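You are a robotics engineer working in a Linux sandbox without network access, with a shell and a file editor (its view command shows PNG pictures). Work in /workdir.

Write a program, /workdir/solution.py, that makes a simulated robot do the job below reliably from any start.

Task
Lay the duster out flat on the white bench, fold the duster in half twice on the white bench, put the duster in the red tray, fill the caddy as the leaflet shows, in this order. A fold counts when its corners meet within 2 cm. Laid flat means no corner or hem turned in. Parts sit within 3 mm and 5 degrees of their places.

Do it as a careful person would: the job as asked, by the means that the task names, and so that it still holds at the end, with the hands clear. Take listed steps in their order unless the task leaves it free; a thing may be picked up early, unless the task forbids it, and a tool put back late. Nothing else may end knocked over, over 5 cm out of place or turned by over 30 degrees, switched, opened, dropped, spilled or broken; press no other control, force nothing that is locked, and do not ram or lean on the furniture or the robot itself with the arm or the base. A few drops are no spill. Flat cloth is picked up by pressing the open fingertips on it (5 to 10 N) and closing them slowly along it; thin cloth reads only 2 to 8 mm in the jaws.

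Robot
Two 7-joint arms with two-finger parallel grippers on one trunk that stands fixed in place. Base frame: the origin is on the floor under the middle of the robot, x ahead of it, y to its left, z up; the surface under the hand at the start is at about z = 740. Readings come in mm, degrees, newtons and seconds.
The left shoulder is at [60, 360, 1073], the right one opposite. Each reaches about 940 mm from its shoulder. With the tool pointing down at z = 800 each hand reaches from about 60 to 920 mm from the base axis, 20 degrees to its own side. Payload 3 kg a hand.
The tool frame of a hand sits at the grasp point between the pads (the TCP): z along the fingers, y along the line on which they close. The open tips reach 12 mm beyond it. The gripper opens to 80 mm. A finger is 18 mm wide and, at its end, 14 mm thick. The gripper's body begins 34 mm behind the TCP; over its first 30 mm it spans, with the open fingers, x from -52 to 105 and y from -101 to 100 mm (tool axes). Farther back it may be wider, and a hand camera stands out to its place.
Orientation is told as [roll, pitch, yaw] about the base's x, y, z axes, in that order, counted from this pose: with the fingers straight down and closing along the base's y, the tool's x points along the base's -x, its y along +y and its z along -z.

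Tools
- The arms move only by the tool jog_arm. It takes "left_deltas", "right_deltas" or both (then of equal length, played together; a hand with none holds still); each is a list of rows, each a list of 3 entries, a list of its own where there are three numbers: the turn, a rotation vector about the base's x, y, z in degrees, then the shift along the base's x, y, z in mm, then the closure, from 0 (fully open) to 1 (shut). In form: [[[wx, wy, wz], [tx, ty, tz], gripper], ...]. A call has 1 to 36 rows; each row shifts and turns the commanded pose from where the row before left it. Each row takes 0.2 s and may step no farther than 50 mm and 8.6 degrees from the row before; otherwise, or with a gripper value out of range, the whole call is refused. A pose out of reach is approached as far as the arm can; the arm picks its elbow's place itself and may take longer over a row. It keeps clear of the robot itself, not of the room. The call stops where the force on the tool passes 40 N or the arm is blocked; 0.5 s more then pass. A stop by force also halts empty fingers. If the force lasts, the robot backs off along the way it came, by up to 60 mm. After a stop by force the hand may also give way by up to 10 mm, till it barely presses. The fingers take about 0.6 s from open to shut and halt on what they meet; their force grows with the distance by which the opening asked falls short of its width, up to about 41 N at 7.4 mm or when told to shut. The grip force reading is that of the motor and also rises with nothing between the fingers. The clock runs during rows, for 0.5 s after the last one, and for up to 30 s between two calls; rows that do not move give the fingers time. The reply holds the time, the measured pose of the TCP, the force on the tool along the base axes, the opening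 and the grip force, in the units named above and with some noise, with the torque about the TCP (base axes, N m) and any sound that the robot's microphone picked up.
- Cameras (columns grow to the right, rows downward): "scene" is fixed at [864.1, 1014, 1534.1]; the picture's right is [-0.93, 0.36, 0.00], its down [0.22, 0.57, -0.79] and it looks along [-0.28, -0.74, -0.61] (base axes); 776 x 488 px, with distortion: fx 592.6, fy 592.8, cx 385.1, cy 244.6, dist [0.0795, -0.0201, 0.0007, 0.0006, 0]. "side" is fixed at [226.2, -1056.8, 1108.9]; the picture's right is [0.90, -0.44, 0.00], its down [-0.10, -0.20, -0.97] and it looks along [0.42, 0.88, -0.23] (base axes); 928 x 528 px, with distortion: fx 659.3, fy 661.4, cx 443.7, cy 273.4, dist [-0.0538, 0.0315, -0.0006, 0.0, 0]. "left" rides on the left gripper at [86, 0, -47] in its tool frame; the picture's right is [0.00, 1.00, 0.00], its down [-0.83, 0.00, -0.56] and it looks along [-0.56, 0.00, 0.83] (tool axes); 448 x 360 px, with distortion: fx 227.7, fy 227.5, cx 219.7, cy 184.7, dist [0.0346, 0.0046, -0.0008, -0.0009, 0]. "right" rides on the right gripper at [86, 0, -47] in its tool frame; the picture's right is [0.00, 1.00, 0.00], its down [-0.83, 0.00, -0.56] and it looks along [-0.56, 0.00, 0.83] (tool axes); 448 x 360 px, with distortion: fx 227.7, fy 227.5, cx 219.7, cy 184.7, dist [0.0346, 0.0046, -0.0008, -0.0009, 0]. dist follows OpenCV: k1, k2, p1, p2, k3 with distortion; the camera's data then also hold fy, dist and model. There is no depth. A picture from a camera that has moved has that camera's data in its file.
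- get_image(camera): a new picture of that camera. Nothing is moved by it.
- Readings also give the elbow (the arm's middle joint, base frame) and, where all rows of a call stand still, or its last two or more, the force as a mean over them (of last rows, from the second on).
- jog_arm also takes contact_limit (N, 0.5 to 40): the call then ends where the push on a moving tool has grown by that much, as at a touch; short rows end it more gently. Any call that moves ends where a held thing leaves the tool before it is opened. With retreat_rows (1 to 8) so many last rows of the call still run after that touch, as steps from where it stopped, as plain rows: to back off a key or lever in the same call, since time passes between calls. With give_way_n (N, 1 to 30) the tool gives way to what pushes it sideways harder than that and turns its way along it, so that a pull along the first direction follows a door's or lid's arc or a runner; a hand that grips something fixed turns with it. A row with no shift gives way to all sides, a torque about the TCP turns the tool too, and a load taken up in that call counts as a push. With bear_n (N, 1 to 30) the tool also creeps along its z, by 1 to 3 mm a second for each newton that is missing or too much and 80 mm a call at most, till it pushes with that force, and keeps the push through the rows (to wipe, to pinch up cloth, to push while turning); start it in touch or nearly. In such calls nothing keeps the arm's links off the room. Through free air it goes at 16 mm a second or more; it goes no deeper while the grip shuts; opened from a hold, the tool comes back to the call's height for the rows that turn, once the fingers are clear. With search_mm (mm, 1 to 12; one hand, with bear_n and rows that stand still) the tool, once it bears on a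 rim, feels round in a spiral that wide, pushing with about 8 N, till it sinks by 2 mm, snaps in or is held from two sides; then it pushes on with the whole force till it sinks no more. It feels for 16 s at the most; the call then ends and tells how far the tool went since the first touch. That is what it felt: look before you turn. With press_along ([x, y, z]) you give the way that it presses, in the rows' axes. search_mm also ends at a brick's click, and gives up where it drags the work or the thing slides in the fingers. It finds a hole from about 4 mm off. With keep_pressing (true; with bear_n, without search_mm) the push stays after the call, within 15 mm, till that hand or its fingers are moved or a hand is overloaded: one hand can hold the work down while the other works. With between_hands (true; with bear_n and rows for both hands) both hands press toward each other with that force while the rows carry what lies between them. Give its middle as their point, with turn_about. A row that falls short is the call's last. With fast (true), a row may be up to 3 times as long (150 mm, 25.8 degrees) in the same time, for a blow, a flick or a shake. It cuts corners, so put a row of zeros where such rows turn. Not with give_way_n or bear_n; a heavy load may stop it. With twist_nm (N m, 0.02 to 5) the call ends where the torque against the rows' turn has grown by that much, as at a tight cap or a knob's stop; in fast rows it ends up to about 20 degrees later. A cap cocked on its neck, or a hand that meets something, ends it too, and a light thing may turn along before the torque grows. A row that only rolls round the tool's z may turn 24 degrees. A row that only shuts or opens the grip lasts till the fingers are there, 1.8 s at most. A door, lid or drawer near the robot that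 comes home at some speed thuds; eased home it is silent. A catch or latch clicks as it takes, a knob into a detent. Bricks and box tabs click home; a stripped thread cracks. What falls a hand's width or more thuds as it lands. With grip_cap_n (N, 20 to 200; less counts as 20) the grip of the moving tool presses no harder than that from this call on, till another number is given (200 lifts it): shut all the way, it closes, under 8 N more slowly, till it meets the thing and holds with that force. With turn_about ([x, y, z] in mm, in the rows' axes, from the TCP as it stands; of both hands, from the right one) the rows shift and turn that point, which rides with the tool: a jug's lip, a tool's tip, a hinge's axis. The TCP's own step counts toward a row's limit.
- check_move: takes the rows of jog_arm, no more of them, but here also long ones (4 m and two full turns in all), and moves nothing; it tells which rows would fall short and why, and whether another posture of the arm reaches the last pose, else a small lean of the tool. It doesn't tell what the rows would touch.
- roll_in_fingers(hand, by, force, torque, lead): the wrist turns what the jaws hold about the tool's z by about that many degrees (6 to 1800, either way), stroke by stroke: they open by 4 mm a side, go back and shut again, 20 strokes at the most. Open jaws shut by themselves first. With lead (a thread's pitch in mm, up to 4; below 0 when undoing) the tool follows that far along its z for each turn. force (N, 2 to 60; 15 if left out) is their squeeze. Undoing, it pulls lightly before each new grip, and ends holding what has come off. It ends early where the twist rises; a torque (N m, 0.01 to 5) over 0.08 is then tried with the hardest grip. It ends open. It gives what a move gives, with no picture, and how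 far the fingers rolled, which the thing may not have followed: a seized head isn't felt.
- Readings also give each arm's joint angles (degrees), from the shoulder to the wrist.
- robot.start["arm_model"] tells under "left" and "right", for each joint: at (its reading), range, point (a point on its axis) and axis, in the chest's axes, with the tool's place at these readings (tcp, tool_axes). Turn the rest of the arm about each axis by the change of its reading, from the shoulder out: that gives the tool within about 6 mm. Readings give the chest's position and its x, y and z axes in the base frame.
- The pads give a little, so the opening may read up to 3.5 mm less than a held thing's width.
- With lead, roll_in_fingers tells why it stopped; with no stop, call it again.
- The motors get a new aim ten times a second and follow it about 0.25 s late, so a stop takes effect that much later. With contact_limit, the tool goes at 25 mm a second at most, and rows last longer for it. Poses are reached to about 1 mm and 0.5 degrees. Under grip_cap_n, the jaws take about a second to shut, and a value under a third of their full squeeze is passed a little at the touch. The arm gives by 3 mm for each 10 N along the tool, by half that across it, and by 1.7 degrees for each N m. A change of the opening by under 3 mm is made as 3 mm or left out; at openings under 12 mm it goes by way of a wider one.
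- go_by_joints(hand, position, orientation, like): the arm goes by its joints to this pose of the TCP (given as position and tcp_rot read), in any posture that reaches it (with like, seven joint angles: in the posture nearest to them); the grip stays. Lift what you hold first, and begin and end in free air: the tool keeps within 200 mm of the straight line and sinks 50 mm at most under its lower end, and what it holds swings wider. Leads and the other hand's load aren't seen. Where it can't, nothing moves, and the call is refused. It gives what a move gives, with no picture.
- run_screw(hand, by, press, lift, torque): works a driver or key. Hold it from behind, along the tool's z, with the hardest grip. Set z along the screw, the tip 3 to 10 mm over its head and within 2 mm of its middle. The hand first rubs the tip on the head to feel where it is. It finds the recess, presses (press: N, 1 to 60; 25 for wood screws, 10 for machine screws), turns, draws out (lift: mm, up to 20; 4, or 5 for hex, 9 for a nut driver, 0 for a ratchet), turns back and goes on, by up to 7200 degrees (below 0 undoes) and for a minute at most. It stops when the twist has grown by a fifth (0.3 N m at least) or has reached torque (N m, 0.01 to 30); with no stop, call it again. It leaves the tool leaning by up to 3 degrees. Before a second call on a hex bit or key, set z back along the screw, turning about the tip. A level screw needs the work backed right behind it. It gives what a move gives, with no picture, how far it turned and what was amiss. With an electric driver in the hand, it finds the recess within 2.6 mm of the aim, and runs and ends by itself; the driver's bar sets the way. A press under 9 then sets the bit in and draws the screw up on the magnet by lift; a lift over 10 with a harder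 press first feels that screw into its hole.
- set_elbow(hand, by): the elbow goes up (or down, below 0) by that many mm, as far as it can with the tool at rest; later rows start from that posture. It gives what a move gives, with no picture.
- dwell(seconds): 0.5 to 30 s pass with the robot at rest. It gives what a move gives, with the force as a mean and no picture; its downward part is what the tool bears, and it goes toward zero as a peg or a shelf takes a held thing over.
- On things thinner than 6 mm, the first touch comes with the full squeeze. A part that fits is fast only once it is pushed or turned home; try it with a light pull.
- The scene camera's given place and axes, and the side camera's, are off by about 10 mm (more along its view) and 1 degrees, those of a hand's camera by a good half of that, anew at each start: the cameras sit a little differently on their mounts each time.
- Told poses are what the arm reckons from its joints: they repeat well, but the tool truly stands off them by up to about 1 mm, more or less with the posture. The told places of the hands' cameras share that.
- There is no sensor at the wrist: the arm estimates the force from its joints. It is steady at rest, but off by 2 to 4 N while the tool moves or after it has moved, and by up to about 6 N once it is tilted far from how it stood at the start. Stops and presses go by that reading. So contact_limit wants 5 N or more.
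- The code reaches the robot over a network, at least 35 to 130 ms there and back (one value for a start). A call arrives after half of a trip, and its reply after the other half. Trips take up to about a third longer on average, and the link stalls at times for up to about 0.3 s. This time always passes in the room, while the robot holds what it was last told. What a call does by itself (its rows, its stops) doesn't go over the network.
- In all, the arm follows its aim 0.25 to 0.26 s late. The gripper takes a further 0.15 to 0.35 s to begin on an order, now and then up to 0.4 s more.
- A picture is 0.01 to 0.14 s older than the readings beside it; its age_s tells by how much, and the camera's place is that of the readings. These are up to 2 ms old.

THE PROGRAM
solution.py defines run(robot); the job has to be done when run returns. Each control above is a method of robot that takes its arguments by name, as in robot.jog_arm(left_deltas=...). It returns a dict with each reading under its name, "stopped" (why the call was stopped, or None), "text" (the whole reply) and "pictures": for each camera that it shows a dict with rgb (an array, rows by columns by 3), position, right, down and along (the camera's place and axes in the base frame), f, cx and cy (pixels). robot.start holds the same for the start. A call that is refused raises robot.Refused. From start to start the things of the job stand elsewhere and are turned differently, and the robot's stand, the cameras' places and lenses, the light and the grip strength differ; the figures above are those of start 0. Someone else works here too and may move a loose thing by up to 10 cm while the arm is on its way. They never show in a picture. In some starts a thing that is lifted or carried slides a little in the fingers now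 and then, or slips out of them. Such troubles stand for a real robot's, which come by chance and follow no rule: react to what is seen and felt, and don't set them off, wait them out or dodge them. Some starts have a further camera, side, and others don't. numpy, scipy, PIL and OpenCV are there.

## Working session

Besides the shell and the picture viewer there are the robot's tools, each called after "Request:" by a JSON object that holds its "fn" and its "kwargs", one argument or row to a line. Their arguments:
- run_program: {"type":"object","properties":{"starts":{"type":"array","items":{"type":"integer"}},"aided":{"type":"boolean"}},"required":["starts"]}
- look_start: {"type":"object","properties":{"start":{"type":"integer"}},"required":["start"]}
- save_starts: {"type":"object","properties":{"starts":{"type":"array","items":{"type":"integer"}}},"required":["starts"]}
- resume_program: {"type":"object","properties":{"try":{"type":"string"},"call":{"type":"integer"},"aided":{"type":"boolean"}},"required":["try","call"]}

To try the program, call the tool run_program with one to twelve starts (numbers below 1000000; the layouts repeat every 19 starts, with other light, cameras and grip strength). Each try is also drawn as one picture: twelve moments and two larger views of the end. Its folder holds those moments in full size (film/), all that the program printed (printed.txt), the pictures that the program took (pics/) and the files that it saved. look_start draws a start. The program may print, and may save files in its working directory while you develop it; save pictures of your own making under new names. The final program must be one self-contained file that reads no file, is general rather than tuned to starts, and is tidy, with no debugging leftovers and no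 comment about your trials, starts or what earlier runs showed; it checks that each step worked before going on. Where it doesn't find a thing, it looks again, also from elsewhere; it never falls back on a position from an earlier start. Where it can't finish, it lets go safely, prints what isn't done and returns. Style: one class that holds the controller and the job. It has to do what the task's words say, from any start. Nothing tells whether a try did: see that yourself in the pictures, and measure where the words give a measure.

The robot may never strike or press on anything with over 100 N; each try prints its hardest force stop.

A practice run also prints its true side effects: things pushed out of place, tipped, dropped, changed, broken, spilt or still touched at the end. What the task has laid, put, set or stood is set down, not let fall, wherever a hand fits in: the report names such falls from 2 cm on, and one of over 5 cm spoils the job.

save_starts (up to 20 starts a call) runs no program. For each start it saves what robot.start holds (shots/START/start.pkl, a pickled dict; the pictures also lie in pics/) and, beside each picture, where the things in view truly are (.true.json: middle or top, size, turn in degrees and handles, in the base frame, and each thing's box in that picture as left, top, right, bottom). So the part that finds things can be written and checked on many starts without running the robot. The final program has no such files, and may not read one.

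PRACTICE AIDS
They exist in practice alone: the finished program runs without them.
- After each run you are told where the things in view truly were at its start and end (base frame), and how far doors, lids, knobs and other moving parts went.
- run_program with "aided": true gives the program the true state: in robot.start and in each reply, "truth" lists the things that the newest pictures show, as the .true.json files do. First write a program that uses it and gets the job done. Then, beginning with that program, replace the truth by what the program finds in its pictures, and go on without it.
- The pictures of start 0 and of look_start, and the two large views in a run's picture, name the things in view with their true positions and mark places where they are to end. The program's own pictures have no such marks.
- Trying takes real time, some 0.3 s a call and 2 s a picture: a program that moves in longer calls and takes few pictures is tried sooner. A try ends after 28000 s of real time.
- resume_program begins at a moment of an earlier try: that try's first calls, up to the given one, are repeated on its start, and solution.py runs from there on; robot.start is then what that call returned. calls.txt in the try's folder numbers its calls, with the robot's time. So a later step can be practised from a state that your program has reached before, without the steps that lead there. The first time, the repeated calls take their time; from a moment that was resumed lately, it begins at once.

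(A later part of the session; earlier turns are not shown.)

```bash
cd /workdir && cat src/a_head.py src/h_main.py && cat mk.sh && cat e28.py && cat dev.py
```

```text
import math
from itertools import islice, permutations, product, zip_longest

import cv2
import numpy as np
from scipy.optimize import least_squares
from scipy.spatial import cKDTree
from scipy.spatial.transform import Rotation

HANDS = ('left', 'right')
UP = np.array([0.0, 0.0, 1.0])
AHEAD = np.array([1.0, 0.0, 0.0])
ACROSS = np.array([0.0, 1.0, 0.0])
STILL = np.zeros(3)
FINGERS_DOWN = np.diag([-1.0, 1.0, -1.0])
SHOULDER = {'left': np.array([60.0, 360.0, 1073.0]), 'right': np.array([60.0, -360.0, 1073.0])}
MID_YAW = {'left': -45.0, 'right': 45.0}
CAMERA = np.array([86.0, 0.0, -47.0])
HAND_BOXES = [((-21, -102, -125), (21, 102, -34)), ((-53, -18, -110), (-21, 18, -46)),
              ((21, -17, -110), (110, 17, -49)), ((-70, -70, -230), (47, 70, -108))]
PADS = np.array([[-46.0, 43.5, 90.5], [46.0, 43.5, 90.5]])
CLEAR_ROWS = 245
BENCH = 740.0
TOUCH = BENCH + 14.0
BENCH_DEPTH = 680.0
BENCH_WIDTH = 1180.0
SIDE = 333.0
SIZES = [(SIDE, SIDE), (SIDE, 165.0), (165.0, 165.0)]
VIEWS = [(470.0, 2.0), (380.0, 5.0), (310.0, 9.0)]
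ONE_LAYER = 2.78
TIME_FOR_DUSTER = 2000.0
ARCS = [((0.1, 40), (0.3, 64), (0.6, 64), (0.86, 42), (0.97, 22), (1, 14)),
        ((0.12, 55), (0.32, 102), (0.5, 116), (0.68, 102), (0.86, 58), (0.97, 26), (1, 14))]
FLOOR = 4.0
RIM = 34.0


def unit(v):
    v = np.asarray(v, float)
    return v / (np.linalg.norm(v, axis=-1, keepdims=True) + 1e-12)


def at(p, z):
    return np.array([p[0], p[1], z], float)


def gap(a, b):
    return math.hypot(a[0] - b[0], a[1] - b[1])


def heading(v):
    return math.degrees(math.atan2(v[1], v[0]))


def ray(degrees):
    return np.array([math.cos(math.radians(degrees)), math.sin(math.radians(degrees)), 0.0])


def wrap(degrees, period=360.0):
    return (degrees + period / 2) % period - period / 2


def spin(vector):
    return Rotation.from_rotvec(np.array(vector, float), degrees=True).as_matrix()


def facing(out, lean=0.0):
    """Fingers down, the camera on the side `out`, the hand leaning that way by `lean`."""
    return tipped(spin((heading(out) - 180) * UP) @ FINGERS_DOWN, at(out, 0), lean)


def tipped(turn, way, degrees):
    """The hand's turn with its body leaning toward `way`."""
    return spin(np.cross(UP, unit(way)) * degrees) @ turn


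def posed(points, pose):
    """Points of a thing that stands on the bench at pose (x, y, yaw)."""
    return points @ spin(pose[2] * UP).T + at(pose, BENCH)


def evenly(points, spacing):
    """Evenly spaced points, counter-clockwise, along a closed line in the plane."""
    if cv2.contourArea(points.astype(np.float32), True) < 0:
        points = points[::-1]
    closed = np.vstack([points, points[:1]])
    run = np.r_[0, np.cumsum(np.linalg.norm(np.diff(closed, axis=0), axis=1))]
    marks = np.arange(spacing / 2, run[-1], spacing)
    return np.column_stack([np.interp(marks, run, closed[:, 0]), np.interp(marks, run, closed[:, 1]), np.zeros(len(marks))])


def tiers(top, *stack):
    """A thing made of tiers (height reached, length, breadth or 0 if round, tone) with the tone of its top.

    A tone is brightness, redness and yellowness against the bench. The result holds points that span the
    thing's hull, points that cover its skin, and marks: place, normal, tone and the area that each stands for."""
    hull, skin, marks, floor = [], [], [], 0.0
    for height, length, breadth, tone in stack:
        half = np.array([length, breadth or length, 0]) / 2
        if breadth:
            rim = [half * (x, y, 0) for x, y in ((1, 1), (-1, 1), (-1, -1), (1, -1))]
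            faces = [(half * (ray(a) + ray(a + 90) * s), ray(a), abs(half @ ray(a + 90)) * 2 / 3) for a in range(0, 360, 90) for s in (-0.6, 0, 0.6)]
        else:
            rim = [half * ray(a) for a in range(0, 360, 15)]
            faces = [(half * ray(a), ray(a), length * math.pi / 12) for a in range(0, 360, 30)]
        hull += [p + z * UP for p in rim for z in (floor, height)]
        count = max(1, round((height - floor) / 16))
        around = np.vstack([evenly(np.array(rim)[:, :2], 7 + length / 20), rim if breadth else rim[:1]])
        skin += [around + z * UP for z in np.linspace(height, floor, count, endpoint=False)]
        for z in floor + (np.arange(count) + 0.5) * (height - floor) / count:
            marks += [np.r_[p + z * UP, normal, tone, width * (height - floor) / count] for p, normal, width in faces]
        floor = height
    if length > 100:
        spots = [STILL] + [(x, y, 0) for x in np.linspace(-0.92, 0.92, 7) for y in (-0.88, 0, 0.88)]
    else:
        spots = [STILL] + [ray(a) * 0.55 for a in range(0, 360, 60)]
    lid = [np.r_[half * p + floor * UP, UP, top, 4 * half[0] * half[1] / len(spots)] for p in spots]
    skin += [around * share + floor * UP for share in ((0.25, 0.5, 0.75) if length > 100 else (0.4,))]
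    return {'hull': np.array(hull), 'skin': np.vstack(skin), 'marks': np.array(lid + marks), 'height': floor,
            'round': not stack[0][2], 'girth': stack[0][1], 'neck': length, 'hold': floor - (4 if stack[0][1] - length > 10 else 11)}


def stance(thing, tip=STILL, seated=False):
    """The thing turned by `tip` and set on the bench or in its pocket, ringed by marks that must not look like it."""
    turn = spin(tip)
    hull, marks = thing['hull'] @ turn.T, thing['marks'].copy()
    origin = -at((hull.max(0) + hull.min(0)) / 2, hull[:, 2].min() - FLOOR * seated)
    hull += origin
    marks[:, :3], marks[:, 3:6] = marks[:, :3] @ turn.T + origin, marks[:, 3:6] @ turn.T
    lit = np.maximum(marks[:, 5], 0) - thing['marks'][:, 5]
    marks[:, 6] += 0.5 * lit
    marks[:, 7:9] *= 1 + 0.3 * lit[:, None]
    marks = marks[marks[:, 2] >= RIM * seated]
    colour = np.hypot(marks[:, 7], marks[:, 8])
    tone = marks[np.argmax(colour + 0.1 * (marks[:, 5] > 0.7)), 6:9]
    outline = cv2.convexHull(hull[:, :2].astype(np.float32))[:, 0]
    outline = evenly(outline, cv2.arcLength(outline, True) / 20)
    outward = np.cross(unit(np.roll(outline, -1, 0) - np.roll(outline, 1, 0)), UP)
    ring = [np.r_[at(p + out * 9, hull[:, 2].max()), out, tone, -1] for p, out in zip(outline, outward)]
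    upright = not np.any(tip)
    key = marks[np.hypot(marks[:, 0], marks[:, 1]) < 25]
    return dict(thing, hull=hull, skin=thing['skin'] @ turn.T + origin, marks=np.vstack([marks] + ring * (not seated)),
                key=key[::1 + len(key) // 14], turn=turn, origin=origin, upright=upright,
                yaws=[0] if upright and thing['round'] else range(0, 180 if upright else 360, 15))


def leaflet():
    """The leaflet's leaning face about the orange disc in its plan view, with points that fill its bulk."""
    dark, paper, orange = (-1.3, 0, 0), (-0.05, 0.01, 0.02), (-0.6, 0.25, 0.22)
    spots = [(0, 35, orange), (-10, 35, orange), (10, 35, orange), (-214, 60, orange), (-57, 35, (-1.0, 0.22, 0.11)), (-228, 85, (-1.0, -0.08, -0.2))]
    spots += [(u, z, dark) for u, z in ((-75, 58), (-30, 58), (35, 58), (75, 58), (-75, 20), (75, 20), (-40, 99), (43, 99), (-160, 33))]
    spots += [(u, z, paper) for u, z in ((-95, 25), (-95, 90), (94, 25), (94, 90), (-40, 7), (50, 7), (-270, 15), (-125, 100))]
    marks = np.array([np.r_[u, 0.54 * z, z, 0, -0.88, 0.47, tone, 1] for u, z, tone in spots])
    face = [(u, 0.54 * z, z) for u in np.linspace(-312, 108, 22) for z in np.linspace(0, 265, 16)]
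    prop = [(u, y, z) for u in (-312, 108) for y in np.linspace(0, 193, 9) for z in np.linspace(0, 265, 9) if y > 0.54 * z]
    return {'marks': marks, 'key': marks[:1], 'skin': np.array(face + prop), 'yaws': range(-120, -59, 5)}


REST = {'left': (np.array([420.0, 230.0, 1080.0]), facing(ACROSS)), 'right': (np.array([440.0, -510.0, 1080.0]), facing(-ACROSS))}
TRAY = stance(tiers((-0.5, 0.31, 0.16), (24, 243, 243, (-0.9, 0.33, 0.17))))
TRAY_WALLS = TRAY['skin'][np.abs(TRAY['skin'][:, :2]).max(1) > 115]
CADDY = stance(tiers((-0.95, 0, -0.015), (34, 210, 128, (-1.5, 0, 0))))
LEAFLET = leaflet()
PARTS = {
    'loupe': tiers((-0.22, -0.048, -0.065), (40, 29, 0, (-0.55, 0, 0)), (58, 30, 0, (-1.25, 0, 0))),
    'can': tiers((-0.9, 0, 0), (64, 34, 0, (-1.05, -0.14, 0.04)), (76, 34, 0, (-0.9, -0.06, 0.02)),
                 (88, 34, 0, (-1.15, -0.16, 0.04)), (108, 30, 0, (-1.3, 0, 0))),
    'tube': tiers((0.2, 0, 0.01), (65, 26, 0, (-0.38, 0, 0.01)), (82, 26, 0, (-0.75, 0, 0)), (102, 27, 0, (-0.32, 0, 0.01))),
    'bottle': tiers((0.19, 0, 0.01), (82, 40, 0, (-0.9, -0.06, -0.16)), (105, 22, 0, (-0.4, 0, 0))),
    'pot': tiers((-0.24, 0.24, 0.24), (20, 44, 0, (-0.9, 0.2, 0.18)), (38, 44, 0, (-0.82, 0.1, 0.1)), (60, 45, 0, (-0.72, 0.26, 0.24))),
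    'block': tiers((-0.68, 0.27, 0.15), (65, 44, 20, (-1.1, 0.24, 0.125))),
    'brush': tiers((-0.2, 0.08, 0.19), (66, 30, 16, (-0.72, 0.075, 0.23)), (82, 27, 10, (-0.75, 0.09, 0.24))),
}
POCKETS = {'loupe': (79.2, 34), 'can': (27.5, 34), 'tube': (-22.5, 34), 'bottle': (-76, 34),
           'brush': (70, -34), 'pot': (0, -33.5), 'block': (-70, -34)}
UPRIGHT = {name: stance(part) for name, part in PARTS.items()}
LYING = {name: [stance(part, tip) for tip in [(0, 90, 0), (90, 0, 0)][:2 - part['round']]] for name, part in PARTS.items()}
SEATED = {name: stance(part, seated=True) for name, part in PARTS.items()}


class GiveUp(Exception):
    pass


class Job:
    def __init__(self, robot):
        self.robot = robot
        self.now = robot.start
        self.closure = {h: 0.0 if self.width(h) > 70 else 1 - self.width(h) / 80 for h in HANDS}
        self.mount = {h: np.zeros(6) for h in HANDS}
        self.things = {}
        self.misses = dict.fromkeys(PARTS, 0)
        self.near_edge = self.right_edge = self.zone = self.parking = self.tray_home = self.view = None
        self.last_hold, self.open_side, self.widest = None, None, 0.0
        self.draws = self.stale = self.fumbles = self.bite = 0
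        self.luck = np.random.default_rng(0)

    def note(self, *words):
        pass


    # ---------------------------------------------------------------- the job

    def plan_bench(self):
        """Chooses where the tray waits, and the zone in which both hands reach all over the flat duster."""
        self.parking = np.array([min(self.near_edge + BENCH_DEPTH - 123, 955), self.right_edge + 147, 0])
        x = min(max(self.near_edge + 185, 520), self.parking[0] - 326)
        in_reach = SHOULDER['left'][1] - math.sqrt(776 ** 2 - (x + SIDE / 2 - 4 - SHOULDER['left'][0]) ** 2) - SIDE / 2 - 23
        self.zone = np.array([x, max(min(self.skins('tray', 'leaflet')[:, 1].min() - 285, -220), self.right_edge + 330, in_reach), 0])
        self.note('zone', self.zone.round(), 'parking', self.parking.round())

    def put_duster_away(self, heap):
        """Clears room on the bench, then flattens, folds and stows the duster."""
        self.plan_bench()
        self.move({'right': REST['right']})
        self.clear_zone(heap)
        self.move({'left': [self.risen('left', 950), REST['left']]})
        near = heap.mean(0)
        for _ in range(8):
            for _ in range(4):
                if self.tray_home is None or gap(self.things['tray'][1], self.parking) < 40:
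                    break
                outline = self.see_duster(near)
                if np.abs(outline - at(self.things['tray'][1], 0)).max(1).min() > 130:
                    break
                self.draw_out(outline, None)
            self.slide_tray(self.parking)
            if self.stow(self.fold_duster(near)):
                return
            near = self.zone
        raise GiveUp('the duster is not folded and in the tray')

    def stand_clear(self):
        """Sets down whatever a hand still holds and takes both hands up and away."""
        for hand in HANDS:
            if self.holds(hand):
                self.move({hand: (at(self.place(hand), TOUCH + 10),)}, 5, contact_limit=6)
                self.jaws({hand: min(80, self.width(hand) + 30)})
            self.move({hand: self.risen(hand, 980)})
        self.move({h: REST[h] + (0.0,) for h in HANDS})

    def work(self):
        steps = ['lay the duster flat, fold it twice and put it in the tray', 'fill the caddy']
        try:
            heap = self.survey()
            try:
                self.put_duster_away(heap)
                steps.pop(0)
            finally:
                if self.tray_home is not None:
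                    self.stand_clear()
                    self.slide_tray(self.tray_home)
            self.fill_caddy()
            print('The job is done.')
        except (GiveUp, self.robot.Refused) as reason:
            print('Not done: %s (%s).' % ('; '.join(steps), reason))
        self.stand_clear()
#!/bin/sh
cat src/[a-h]_*.py > core.py; cat core.py mounts_dev.py dev.py "$1" > solution.py; python3 -m py_compile solution.py

class Exp(Dev):
    def corners_now(j):
        return np.array(j.T['duster']['own_corners'], float)
    def error(j, folds):
        c = j.corners_now()[:, :2]; d = np.linalg.norm(c[:, None] - c, axis=2)
        return d.max() if folds == 2 else (d + 999 * np.eye(4)).min(1).max()
    def laid(j, kind, start):
        if kind in ('pinched', 'placed') and j.T:
            j.last = kind
            j.picture('right')
            j.last = None
            j.note('STAGE', kind, j.corners_now().astype(int).tolist(), [j.place(h).round().astype(int).tolist() for h in HANDS], [j.width(h) for h in HANDS])
    def layer_left(j, *a):
        j.last = 'layer'
        r = super().layer_left(*a)
        j.last = None
        if j.T: j.note('LAYER', r, j.corners_now().astype(int).tolist(), j.place('left').round().tolist())
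        return r
    def slanted(j, corner, outs, tag, level=0.0):
        for out in outs:
            for hand in ('right', 'left'):
                pose = j.aim(at(corner, BENCH + 8 + level), ray(out), 170, 40)
                way = {hand: [j.risen(hand, 900), (at(pose[0], 900), pose[1], 0.0), (pose[0],)]}
                if j.in_range(hand, *pose) and j.wound(hand, *pose) < 130 and j.clearance(*pose, 80, j.skins()) > 10 and j.reachable(way):
                    j.move({h: [j.risen(h, 900), REST[h]] for h in HANDS} | way, rest=1, fast=True); j.last = (tag, corner, out); j.picture(hand); j.last = None
                    j.note('slanted', tag, hand, out, corner.round())
                    return
        j.note('slanted none', tag, corner.round())
    def turn_half(j, outline, box):
        outline, box = super().turn_half(outline, box)
        if box is not None:
            near, far = sorted(box[np.argsort(box[:, 1])[-2:]], key=lambda c: c[0])
            j.slanted(near, (135, 110), 'half near'); j.slanted(far, (45, 70, 90), 'half far')
        return outline, box
    def neat(j, outline, box, folds, level=0.0):
        seen = super().neat(outline, box, folds, level)
        if folds and j.T:
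            e = j.error(folds); j.note('VERDICT', folds, level, seen, 'true %.0f' % e, 'fumbles', j.fumbles, j.corners_now().astype(int).tolist())
            if folds == 2:
                j.slanted(box[np.argmax(box @ j.open_side)], (135, 120, 150), 'tray' if level else 'packet', level)
                if seen and e > 20 and level:
                    j.note('OVERRULED'); return False
        return seen
def run(robot):
    j = Exp(robot)
    guarded(j, 3700, j.work)


import time, pickle, json, traceback
class TimeUp(Exception): pass
class Spy:
    def __init__(s, robot): s.r = robot; s.start = robot.start; s.Refused = robot.Refused; s.truth = {}; s.n = 0; s.take(robot.start); s.t0 = time.time(); s.limit = 1e9
    def take(s, rep):
        for t in rep.get('truth', []) or []: s.truth[t['name'] + ('_top' if 'top' in t else '')] = t
        return rep
    def __getattr__(s, k):
        def f(**kw):
            if time.time() - s.t0 > s.limit: raise TimeUp()
            s.n += 1
            return s.take(getattr(s.r, k)(**kw))
        return f
class Dev(Job):

    def adopt(j):
        j.robot.get_image(camera='scene'); T = j.T
        B = T['white bench_top']['top']; j.near_edge, j.right_edge = B[0] - 340, B[1] - 590
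        j.things['tray'] = TRAY, np.array([min(j.near_edge + 557, 955), j.right_edge + 147, 0]); j.things['caddy'] = CADDY, j.true('caddy')
        j.tray_home = np.array([B[0] - 150, B[1] - 325, 0])
        for k in PARTS:
            if j.true(k) is not None: j.things[k] = UPRIGHT[k], j.true(k)
        key = min(MOUNTS, key=lambda m: gap(m[0], j.true('caddy')))
        j.mount = {h: np.array(m) for h, m in zip(HANDS, key[1:])}
        j.parking = j.things['tray'][1].copy()
        j.zone = np.array([min(max(j.near_edge + 185, 520), min(j.near_edge + 557, 955) - 318), np.clip(j.skins('tray')[:, 1].min() - 285, j.right_edge + 330, -220), 0])
    last = None
    def laid(self, kind, ends): pass
    def __init__(self, robot):
        self.t0 = time.time(); self.shots = []
        super().__init__(Spy(robot)); self.T = self.robot.truth
        self.rng = np.random.default_rng(int(self.place('left').sum() * 10 + self.place('right').sum() * 7))
    def note(self, *a):
        if a:
            with open('log.txt', 'a') as f: print('[%3d %5.1f|%4.0f]' % (self.robot.n, self.now['time'], time.time() - self.t0), *a, file=f)
    def picture(self, cam):
        w = super().picture(cam); v = {k: x for k, x in w.items() if k not in ('soft', 'tones')}
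        v['truth'] = json.loads(json.dumps(self.T)); v['n'] = self.robot.n; v['mount'] = self.mount[cam].copy()
        v['last'] = self.last; v['tcp'] = self.place(cam); v['turn'] = self.turn(cam); v['width'] = self.width(cam)
        with open('views.pkl', 'ab') as f: pickle.dump(v, f)
        return w
    def true(self, name):
        for k, t in self.T.items():
            if k.split()[-1] == name: return np.r_[t['centre'][:2], t.get('yaw', 0)]
    def probe(self, a=None, b=None, c=None):
        if not self.T: return ''
        if isinstance(a, str) and a == 'pocket': return 'pocket err %s' % (posed(at(POCKETS[b], 0), c) - posed(at(POCKETS[b], 0), self.true('caddy')))[:2].round(1)
        if isinstance(a, str) and a == 'hem':
            q = np.array(self.T['duster']['own_corners'], float); q = q[np.argsort(np.linalg.norm((q - b)[:, :2], axis=1))[:2]]
            return 'eff %s' % [((at(b, 0) - at(p, 0)) @ np.column_stack([np.cross(UP, c), c])).round(1).tolist() for p in q if gap(p, b) < 70]
        if isinstance(a, str):
            if self.true(a) is None: return ''
            e = b - self.true(a); e[2] = wrap(e[2], 90 if a == 'tray' else 180); return 'err %s' % e.round(1)
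        c = np.array(self.T['duster']['own_corners'], float)
        if a is None: return 'spread %.0f %s' % (max(np.linalg.norm(p - q) for p in c for q in c), (c - c.mean(0)).round().astype(int).tolist())
        k = np.argsort(c @ a); c = c[k]
        return [((p - q if p[2] > q[2] else q - p) @ np.column_stack([np.cross(a, UP), a, UP])).round().tolist() for p, q in (c[:2], c[2:])]
    def see_duster(self, *a, **k):
        o = super().see_duster(*a, **k); d = self.T.get('duster')
        if d: self.note('TRUE', np.array(d['own_corners'], int).tolist(), 'top', d['top_z'], 'open', d['lies_open'])
        self.vary()
        return o
    def vary(self): pass
    def survey(self):
        heap = super().survey()
        if self.T:
            B = self.T['white bench_top']['top']
            self.note('SURVEY edges', round(self.near_edge - B[0] + 340), round(self.right_edge - B[1] + 590), {k: (p - self.true(k))[:2].round(1).tolist() for k, (_, p) in self.things.items() if k != 'leaflet' and self.true(k) is not None})
        return heap
def guarded(j, limit, f):
    j.robot.limit = limit
    try: f()
    except (GiveUp, TimeUp) as e: j.note('END', repr(e))
    except Exception: j.note('CRASH', traceback.format_exc())
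    else: j.note('END ok')
```

```bash
cd /workdir && sed -n 243,330p src/f_cloth.py
```

```text
        head = outline[np.argmax(outline @ unit(head - outline.mean(0)))]
        axis = unit(outline.mean(0) - head)
        for point in outline[::3]:
            if 250 < gap(point, head) < 335:
                off = np.cross(axis, point - head)[2]
                inward = np.cross(unit(point - head), UP) * np.sign(off)
                flank = (point + inward * 33, 15, 0, False) if self.fumbles else (point, 15, 9, False)
                if self.depth_in(outline, flank[0] + unit(head - point) * 15 + inward * (25 + flank[2])) > 5:
                    yield abs(off) + gap(point, head) / 10, [(head, 40, 0, False), flank], inward

    def far_ends(self, outline):
        """Pairs of spots of the duster that lie far apart."""
        points = outline[::4]
        apart = np.triu(np.linalg.norm(points[:, None] - points[None], axis=2))
        for flat in np.argsort(-apart, axis=None)[:1500:3]:
            a, b = points[flat // len(points)], points[flat % len(points)]
            inside = min(self.depth_in(outline, p + unit(q - p) * 40) for p, q in ((a, b), (b, a)))
            if gap(a, b) > 270 and inside > 7:
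                yield gap(a, b) + min(inside, 16), [(a, 40, 0, False), (b, 40, 0, False)], STILL

    def lay_route(self, span, reach):
        """Stations that draw the hanging duster over the bench's near edge and lay it down, and the hands' lean."""
        end = self.zone[0] + reach
        begin = max(end - 430, 265)
        marks = [(begin, 1110), (begin + 25, 1010), (end - 105, 835), (end - 12, 784), (end + 3, 777), (end, TOUCH + 7)]
        for shift, lean in product((0, 20, -20, 35), (10, 20) if span > 205 else (20,)):
            y = self.zone[1] + shift - max(0.0, span - SIDE + 26) / 2
            way = [(np.array([x, y + span / 2, z]), facing(ACROSS, lean)) for x, z in marks]
            if self.workable('left', way[-1][0] + 8 * AHEAD, way[-1][1]) and self.unhindered({'left': way}):
                break
        else:
            y, lean = self.zone[1] + SIDE / 2 - 13 - max(span, 260) / 2, 20
        return [(np.array([x, y, z]), 90, span) for x, z in marks], lean

    def lay_out(self, holds, kind):
        """Lifts the duster in both hands by the best of these holds and lays it out; tells whether one was tried."""
        checks, reach = 0, 100 if kind == 'ends' else SIDE / 2 - 30
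        for worth, ends, inward in sorted(holds, key=lambda hold: -hold[0]):
            ends = ends if 25 < heading(ends[0][0] - ends[1][0]) % 360 < 205 else ends[::-1]
            leans = (10, 0, 20, 26) if gap(ends[0][0], ends[1][0]) - ends[0][1] - ends[1][1] > 205 else (20,)
            choices = self.hand_spots(ends, inward, (leans, leans)) if worth > 0 and checks < 6 else []
            if not choices:
                continue
            spots = choices[0]
            middle, course, span = self.line(spots['left'][0], spots['right'][0])
            lift = [(at(middle + (self.zone - middle) * 0.4, 900), course, span), (at(self.zone - 60 * AHEAD, 1110), 90, span)]
            route, lean = self.lay_route(span, reach)
            checks += 1
            if not self.can_carry(spots, lift + route[:3] + route[-1:], lean):
                continue
            self.note('DO', kind, round(worth), [(e[0][:2].round().tolist(),) + e[1:3] for e in ends], 'lean', lean)
            singly = [h for h, end in zip(HANDS, ends) if end[3]]
            if self.pinch(spots, {h: end[2] for h, end in zip(HANDS, ends) if end[2]}, singly, dip=-1 if singly else 2):
                if self.carry(lift, lean, 45) and self.carry(*self.lay_route(self.take_up_slack(kind, ends), reach), 32):
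                    self.laid(kind, ends)
                    self.let_go({h: 12 * AHEAD for h in HANDS})
                else:
                    self.set_down()
            return True
        return False

    def take_up_slack(self, kind, ends):
        """The span at which the hands lay the duster; unless they hold a whole hem, it is felt out."""
        left, right = self.place('left'), self.place('right')
        if kind == 'hem':
            return SIDE - 4 - ends[0][1] - ends[1][1]
        pull = unit(left - right) * max(0.0, (400 if kind == 'ends' else SIDE + 5 - ends[0][1] - ends[1][1]) - gap(left, right)) / 2
        if np.linalg.norm(pull) > 3:
            self.shift({'left': pull, 'right': -pull}, step=5, contact_limit=5)
        self.note('stretched', round(gap(self.place('left'), self.place('right'))))
        return gap(self.place('left'), self.place('right')) - (6 if self.now['stopped'] else 0)

    def open_up(self, outline):
        """Makes the one move that best works the duster open; returns where it then lies."""
        spread = self.spread(outline)
        if not self.fumbles:
            self.stale = self.stale + 1 if spread < min(self.widest + 0.04, 0.8) else 0
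        self.widest = max(self.widest, spread)
        self.note('spread %.2f' % spread, 'stale', self.stale, 'draws', self.draws, 'fumbles', self.fumbles)
        if self.fumbles > 5:
            tried = False
        elif self.open_side is not None and self.fumbles < 2 and self.lay_out(self.top_hem(outline), 'hem'):
            tried = True
        elif self.draws:
            ready = self.fumbles < 2 and (self.draws > 1 or np.linalg.norm(outline - self.last_hold, axis=1).max() > 390)
            tried = ready and (self.lay_out(self.flanks(outline, self.last_hold), 'ends') or self.lay_out(self.far_ends(outline), 'ends'))
        else:
            tried = spread > 0.38 and self.stale < 2 and (self.lay_out([*self.whole_hems(outline), *self.near_hem(outline)], 'hem') or
```

```bash
cd /workdir && cat src/b_motion.py src/e_shape.py
```

```text
    # ---------------------------------------------------------------- motion

    def place(self, hand):
        return np.array(self.now[hand + '_position'], float)

    def turn(self, hand):
        return Rotation.from_euler('xyz', self.now[hand + '_tcp_rot'], degrees=True).as_matrix() @ FINGERS_DOWN

    def width(self, hand):
        return float(self.now[hand + '_grip_width'])

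    def load(self, hand):
        return float(self.now[hand + '_wrist_force'][2])

    def holds(self, hand):
        return self.closure[hand] > 0.99 and self.width(hand) > 0.8

    @staticmethod
    def split(hand, place, turn):
        """Tilt and yaw of a pose, the yaw counted so that the wrist never winds past its ends."""
        axis = np.cross(-UP, turn[:, 2])
        tilt = unit(axis) * math.degrees(math.atan2(np.linalg.norm(axis), -turn[2, 2]))
        middle = heading(place - SHOULDER[hand]) + MID_YAW[hand]
        return tilt, middle + wrap(heading(-(spin(-tilt) @ turn)[:, 0]) - middle)

    def wound(self, hand, place, turn):
        """How many degrees the wrist stands from the middle of its range at this pose."""
        return abs(self.split(hand, place, turn)[1] - heading(place - SHOULDER[hand]) - MID_YAW[hand])

    def rows(self, ways, step, swing=8.3, brisk=False):
        """Rows along straight legs through (place, turn, closure) marks; None keeps a value. Brisk rows are twice as long where high up."""
        ways = {h: w if isinstance(w, list) else [w] for h, w in ways.items()}
        last = {h: (self.place(h), self.turn(h), self.closure[h]) for h in ways}
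        rows = {h: [] for h in ways}
        for marks in zip_longest(*ways.values(), fillvalue=()):
            legs, count = {}, 0
            for hand, mark in zip(ways, marks):
                start = last[hand]
                end = tuple(s if m is None else m for m, s in zip(mark + (None,) * 3, start))
                (tilt0, yaw0), (tilt1, yaw1) = self.split(hand, *start[:2]), self.split(hand, *end[:2])
                legs[hand] = (start, end, tilt0, yaw0, tilt1, yaw1)
                angle = math.hypot(np.linalg.norm(tilt1 - tilt0) + 0.3 * abs(yaw1 - yaw0), yaw1 - yaw0)
                size = max(np.linalg.norm(end[0] - start[0]) / step, angle / swing, abs(end[2] - start[2]))
                count = max(count, math.ceil(size / (1 + (brisk and min(start[0][2], end[0][2]) > 870)) - 0.004))
            for hand, (start, end, tilt0, yaw0, tilt1, yaw1) in legs.items():
                before = start[1]
                for share in np.linspace(0, 1, count + 1)[1:]:
                    turn = spin(tilt0 + (tilt1 - tilt0) * share) @ spin((yaw0 + (yaw1 - yaw0) * share) * UP) @ FINGERS_DOWN
                    rows[hand].append([Rotation.from_matrix(turn @ before.T).as_rotvec(degrees=True).tolist(),
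                                       ((end[0] - start[0]) / count).tolist(),
                                       float(start[2] + (end[2] - start[2]) * share)])
                    before = turn
                last[hand] = end
        return rows, last

    def jog(self, rows, **options):
        """Plays rows; tells whether they ran to their end."""
        for first in range(0, len(next(iter(rows.values()))), 36):
            part = {h: r[first:first + 36] for h, r in rows.items()}
            self.now = self.robot.jog_arm(**{h + '_deltas': r for h, r in part.items()}, **options)
            for hand, played in part.items():
                self.closure[hand] = played[-1][2]
            if self.now['stopped']:
                self.note('STOP', self.now['stopped'][:90], self.place(hand).round(), self.now[hand + '_wrist_force'])
                return False
        return True

    def move(self, ways, step=45.0, rest=0, **options):
        """Moves the hands together through their marks; tells whether they all arrived."""
        rows, goal = self.rows(ways, step, brisk='fast' in options)
        for hand in rows:
            rows[hand] += [[[0, 0, 0], [0, 0, 0], float(goal[hand][2])]] * rest
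        if not self.jog(rows, **options):
            return False
        arrived = all(np.linalg.norm(self.place(h) - goal[h][0]) < 9 and
                      Rotation.from_matrix(self.turn(h) @ goal[h][1].T).magnitude() < 0.06 for h in rows)
        self.note(*(() if arrived else ('SHORT', {h: (self.place(h).round().tolist(), goal[h][0].round().tolist()) for h in rows}, [t[t.find('row'):][:150] for t in self.now['text'].split('\n') if 'out of reach' in t])))
        return arrived

    def reachable(self, ways):
        rows = self.rows(ways, 300.0, 50.0)[0]
        try:
            text = self.robot.check_move(**{h + '_deltas': r[:36] for h, r in rows.items()})['text']
        except self.robot.Refused:
            return False
        self.note(*(('NOREACH', text[:170]) if 'fall short' in text else ()))
        return 'fall short' not in text

    def shift(self, steps, **options):
        return self.move({h: (self.place(h) + s,) for h, s in steps.items()}, **options)

    def jaws(self, widths, count=1, **options):
        return self.jog({h: [[[0, 0, 0], [0, 0, 0], 1 - w / 80]] * count for h, w in widths.items()}, **options)

    def risen(self, hand, level):
        """The mark over the hand at this level or higher; on the way up, an arm that is folded tight opens a little."""
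        place = self.place(hand)
        out = at(place - 207 * self.turn(hand)[:, 2] - SHOULDER[hand], 0)
        return (place if place[2] > level - 3 else at(place, level) + unit(out) * max(0.0, 278 - np.linalg.norm(out)),)

    def unwind(self, hand):
        """Brings an arm whose elbow or wrist has wandered off back to its plain posture, at its resting place."""
        joints = self.now[hand + '_joint angles']
        if max(abs(joints[2]), abs(joints[4])) < 50 and joints[3] < 172:
            return
        place, turn = REST[hand]
        self.note(hand, 'joints', np.round(joints).tolist())
        side = 1 if hand == 'right' else -1
        bearing, yaw = heading(place - SHOULDER[hand]), self.split(hand, place, turn)[1]
        self.move({hand: self.risen(hand, 1080)})
        try:
            self.now = self.robot.go_by_joints(hand=hand, position=place.tolist(),
                                               orientation=Rotation.from_matrix(turn @ FINGERS_DOWN).as_euler('xyz', degrees=True).tolist(),
                                               like=[side * bearing, -20, 0, 135, 0, 65, side * (bearing - yaw)])
        except self.robot.Refused:
            self.move({hand: REST[hand]})
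        self.note(hand, 'unwound', np.round(self.now[hand + '_joint angles']).tolist())

    def skins(self, *left_out):
        return np.vstack([posed(thing['skin'], pose) for name, (thing, pose) in self.things.items() if name not in left_out])

    @staticmethod
    def clearance(place, turn, opening, points, fingers=1.0):
        """The least distance between a hand at this pose and these points or the bench; the fingers' is weighted."""
        jaw = opening / 2
        boxes = HAND_BOXES + [((-9, -jaw - 15, -12), (9, jaw + 15, 12)), ((-11, -jaw - 25, -34), (11, jaw + 25, -12))]
        local = (points - place) @ turn
        local = local[np.abs(local).max(1) < 300]
        least = min(weight * np.linalg.norm(np.maximum(0, np.maximum(low - local, local - high)), axis=1).min(initial=100)
                    for (low, high), weight in zip(boxes, (1, 1, 1, 1, fingers, fingers)))
        return min(least, min(place[2] + np.minimum(low * turn[2], high * turn[2]).sum() for low, high in HAND_BOXES) - BENCH + 10)

    @staticmethod
    def in_range(hand, place, turn):
        return 260 < np.linalg.norm((place - 207 * turn[:, 2] - SHOULDER[hand])[:2]) < 786

    # ---------------------------------------------------------------- the duster's shape

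    def see_duster(self, near, distance=470.0, height=2.0):
        """Looks down on the duster, from elsewhere too if it isn't at `near`, and returns its outline."""
        for hand in HANDS:
            self.unwind(hand)
        others = [np.array([self.near_edge + x, y, 0]) for x, y in ((200, -300), (250, -20), (350, -400), (250, -150))]
        for tries in range(7):
            poses = {'left': REST['left'], 'right': self.aim(at(near, BENCH), -AHEAD, distance)}
            self.move({h: [self.risen(h, 900), poses[h] + (0.0,)] for h in HANDS}, rest=1, fast=True)
            self.view = self.picture('right')
            outline = self.patch(self.view, self.yellow, height)
            if outline is None:
                near, distance = others[tries % len(others)], 520.0
                continue
            low, high = outline.min(0), outline.max(0)
            if tries > 3 or (max(near[0] - low[0], high[0] - near[0]) < 0.52 * distance and gap((low + high) / 2, near) < 130):
                return outline
            near, distance = np.clip((low + high) / 2, (420, -520, 0), (720, 40, 0)), max(distance, high[0] - low[0] + 40)
        raise GiveUp('the duster was not found on the bench')

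    def close_up(self, hand, point, along, inward):
        """The spots, counted along and inward from a point, at which the hand's own camera sees the duster."""
        view, marks = self.picture(hand), np.arange(-24, 30, 0.5)
        grid = np.stack(np.meshgrid(marks, marks), -1)
        pixels = self.project(view, at(point, BENCH + 1) + grid @ np.array([along, inward])).astype(np.float32)
        return grid[cv2.remap(self.yellow(view, 0.075), pixels, None, cv2.INTER_LINEAR) > 0.5]

    def hem_offset(self, hand, point, inward):
        """The step from `point` to the edge under the hovering hand, and along it if its corner is blunt; None if no edge shows."""
        along = np.cross(UP, inward) * np.sign(np.cross(inward, UP) @ self.turn(hand)[:, 0])
        spots = self.close_up(hand, point, along, inward)
        depths = np.array([spots[spots[:, 0] == column, 1].min(initial=30) for column in range(-7, 29)])
        shown = np.flatnonzero(depths < 25)[:14]
        if len(shown) < 8:
            return None
        return inward * np.clip(np.percentile(depths[shown], 40), -20, 10) + along * min(shown[0] / 2, 12)

    def layer_left(self, hand, inward):
        """Whether cloth still lies under the outer finger of a hand that has just gathered an edge up."""
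        view, turn = self.picture(hand), self.turn(hand)
        grid = np.stack(np.meshgrid(np.arange(7, 15, 0.5) + self.width(hand) / 2, np.arange(14, 19, 0.5)), -1)
        points = self.place(hand) + 9 * turn[:, 0] + grid @ np.array([-turn[:, 1] * np.sign(turn[:, 1] @ inward), turn[:, 2]])
        share = np.mean(cv2.remap(self.yellow(view, 0.075), self.project(view, points).astype(np.float32), None, cv2.INTER_LINEAR) > 0.5)
        self.note('layer_left', round(share, 2))
        return share > 0.2

    def corner_near(self, hand, point, along, inward):
        """The tip of the corner that lies about at `point`, or that point if none shows there."""
        spots = self.close_up(hand, point, along, inward)
        tip = spots[np.argmin(spots.sum(1))] if len(spots) else STILL[:2]
        return point + tip @ np.array([along, inward]) * (np.abs(tip).max() < 23)

    @staticmethod
    def spread(outline):
        """The share of the duster's full area that an outline covers."""
        return cv2.contourArea(outline[:, :2].astype(np.float32)) / SIDE ** 2

    @staticmethod
    def depth_in(outline, point):
        return cv2.pointPolygonTest(outline[:, :2].astype(np.float32), (float(point[0]), float(point[1])), True)

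    @staticmethod
    def straight(outline, index, way, limit, slack):
        """How far the outline runs straight from a point, in which direction and through where."""
        points = outline[(index + way * np.arange(3, int(limit / 2) + 1)) % len(outline)]
        count = 12
        while count < len(points):
            along = unit(points[count] - points[0])
            if np.abs(np.cross(points[:count] - points[0], along)[:, 2]).max() > slack:
                break
            count += 1
        count = max(12, count - 3)
        along = np.linalg.svd(points[:count] - points[:count].mean(0), full_matrices=False)[2][0]
        return 2.0 * (count + 2), along * np.sign(along @ (points[count - 1] - points[0])), points[:count].mean(0)

    def corners(self, outline):
        """The outline's pointed places, each with its two edges."""
        back, on = np.roll(outline, 12, 0) - outline, np.roll(outline, -12, 0) - outline
        opening = np.degrees(np.arctan2(np.cross(on, back)[:, 2], (on * back).sum(1))) % 360
        found = []
        for index in np.flatnonzero(opening < 135):
            if opening[index] > opening[(index + np.arange(-10, 11)) % len(outline)].min():
                continue
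            (run0, edge0, mean0), (run1, edge1, mean1) = (self.straight(outline, index, way, 110, 5) for way in (-1, 1))
            angle = (heading(edge0) - heading(edge1)) % 360
            tip = outline[index]
            if 30 < angle < 140:
                cross = mean0 + edge0 * np.cross(mean1 - mean0, edge1)[2] / np.cross(edge0, edge1)[2]
                tip = cross if gap(cross, tip) < 9 else tip
            found.append({'index': index, 'tip': tip, 'back': edge0, 'on': edge1, 'angle': angle, 'run': min(run0, run1),
                          'blunt': gap(tip, outline[index])})
        return found

    @staticmethod
    def frame(outline):
        """The four corners, a long side first, of the quadrangle that an outline follows; None if it follows none."""
        box = np.column_stack([cv2.boxPoints(cv2.minAreaRect(outline[:, :2].astype(np.float32))), np.zeros(4)])
        box = box if np.cross(box[1] - box[0], box[2] - box[1])[2] > 0 else box[::-1]
        for _ in range(2):
            lines = []
            for a, b in zip(box, np.roll(box, -1, 0)):
                run, off = (outline - a) @ unit(b - a), np.cross(unit(b - a), outline - a)[:, 2]
                points = outline[(run > 12) & (run < gap(a, b) - 12) & (np.abs(off) < 25)]
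                if len(points) < 20:
                    return None
                lines.append((points.mean(0), np.linalg.svd(points - points.mean(0), full_matrices=False)[2][0]))
            box = np.array([m + e * np.cross(n - m, f)[2] / np.cross(e, f)[2] for (m, e), (n, f) in zip(lines[-1:] + lines[:-1], lines)])
        return box if gap(box[0], box[1]) > gap(box[1], box[2]) else np.roll(box, 1, 0)

    def flaws(self, outline, box, folds):
        """By how much each side of the box is too long, and by how much the outline misses each of its corners."""
        off = np.abs([self.depth_in(box, point) for point in outline])
        apart = np.linalg.norm(outline[:, None] - box, axis=2)
        dents = np.array([max(apart[:, k].min(), off[apart.argmin(1) == k].max(initial=0)) for k in range(4)])
        return np.linalg.norm(box - np.roll(box, -1, 0), axis=1) - SIZES[folds] * 2, dents

    def creases(self, outline, height):
        """The area of dark lines, cast by turned hems and loose layers, well inside the outline in the latest picture."""
        low, size = outline.min(0)[:2], np.ptp(outline, axis=0).astype(int) + 1
        x, y = np.meshgrid(low[0] + np.arange(size[0]), low[1] + np.arange(size[1]))
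        pixels = self.project(self.view, np.stack([x, y, np.full_like(x, BENCH + height)], -1)).astype(np.float32)
        light = np.log(cv2.remap(self.view['soft'][..., :2].sum(2), pixels, None, cv2.INTER_LINEAR, borderMode=cv2.BORDER_REPLICATE))
        inside = cv2.fillPoly(np.zeros(light.shape, np.uint8), [np.rint(outline[:, :2] - low).astype(np.int32)], 1)
        depth = cv2.distanceTransform(np.pad(inside, 1), cv2.DIST_L2, 3)[1:-1, 1:-1]
        weight = (depth > 4).astype(np.float32)
        fine, coarse = (cv2.GaussianBlur(light * weight, (0, 0), s) / (cv2.GaussianBlur(weight, (0, 0), s) + 1e-6) for s in (1.5, 7))
        return int(np.sum((fine - coarse < -0.045) & (depth > 11)))
```

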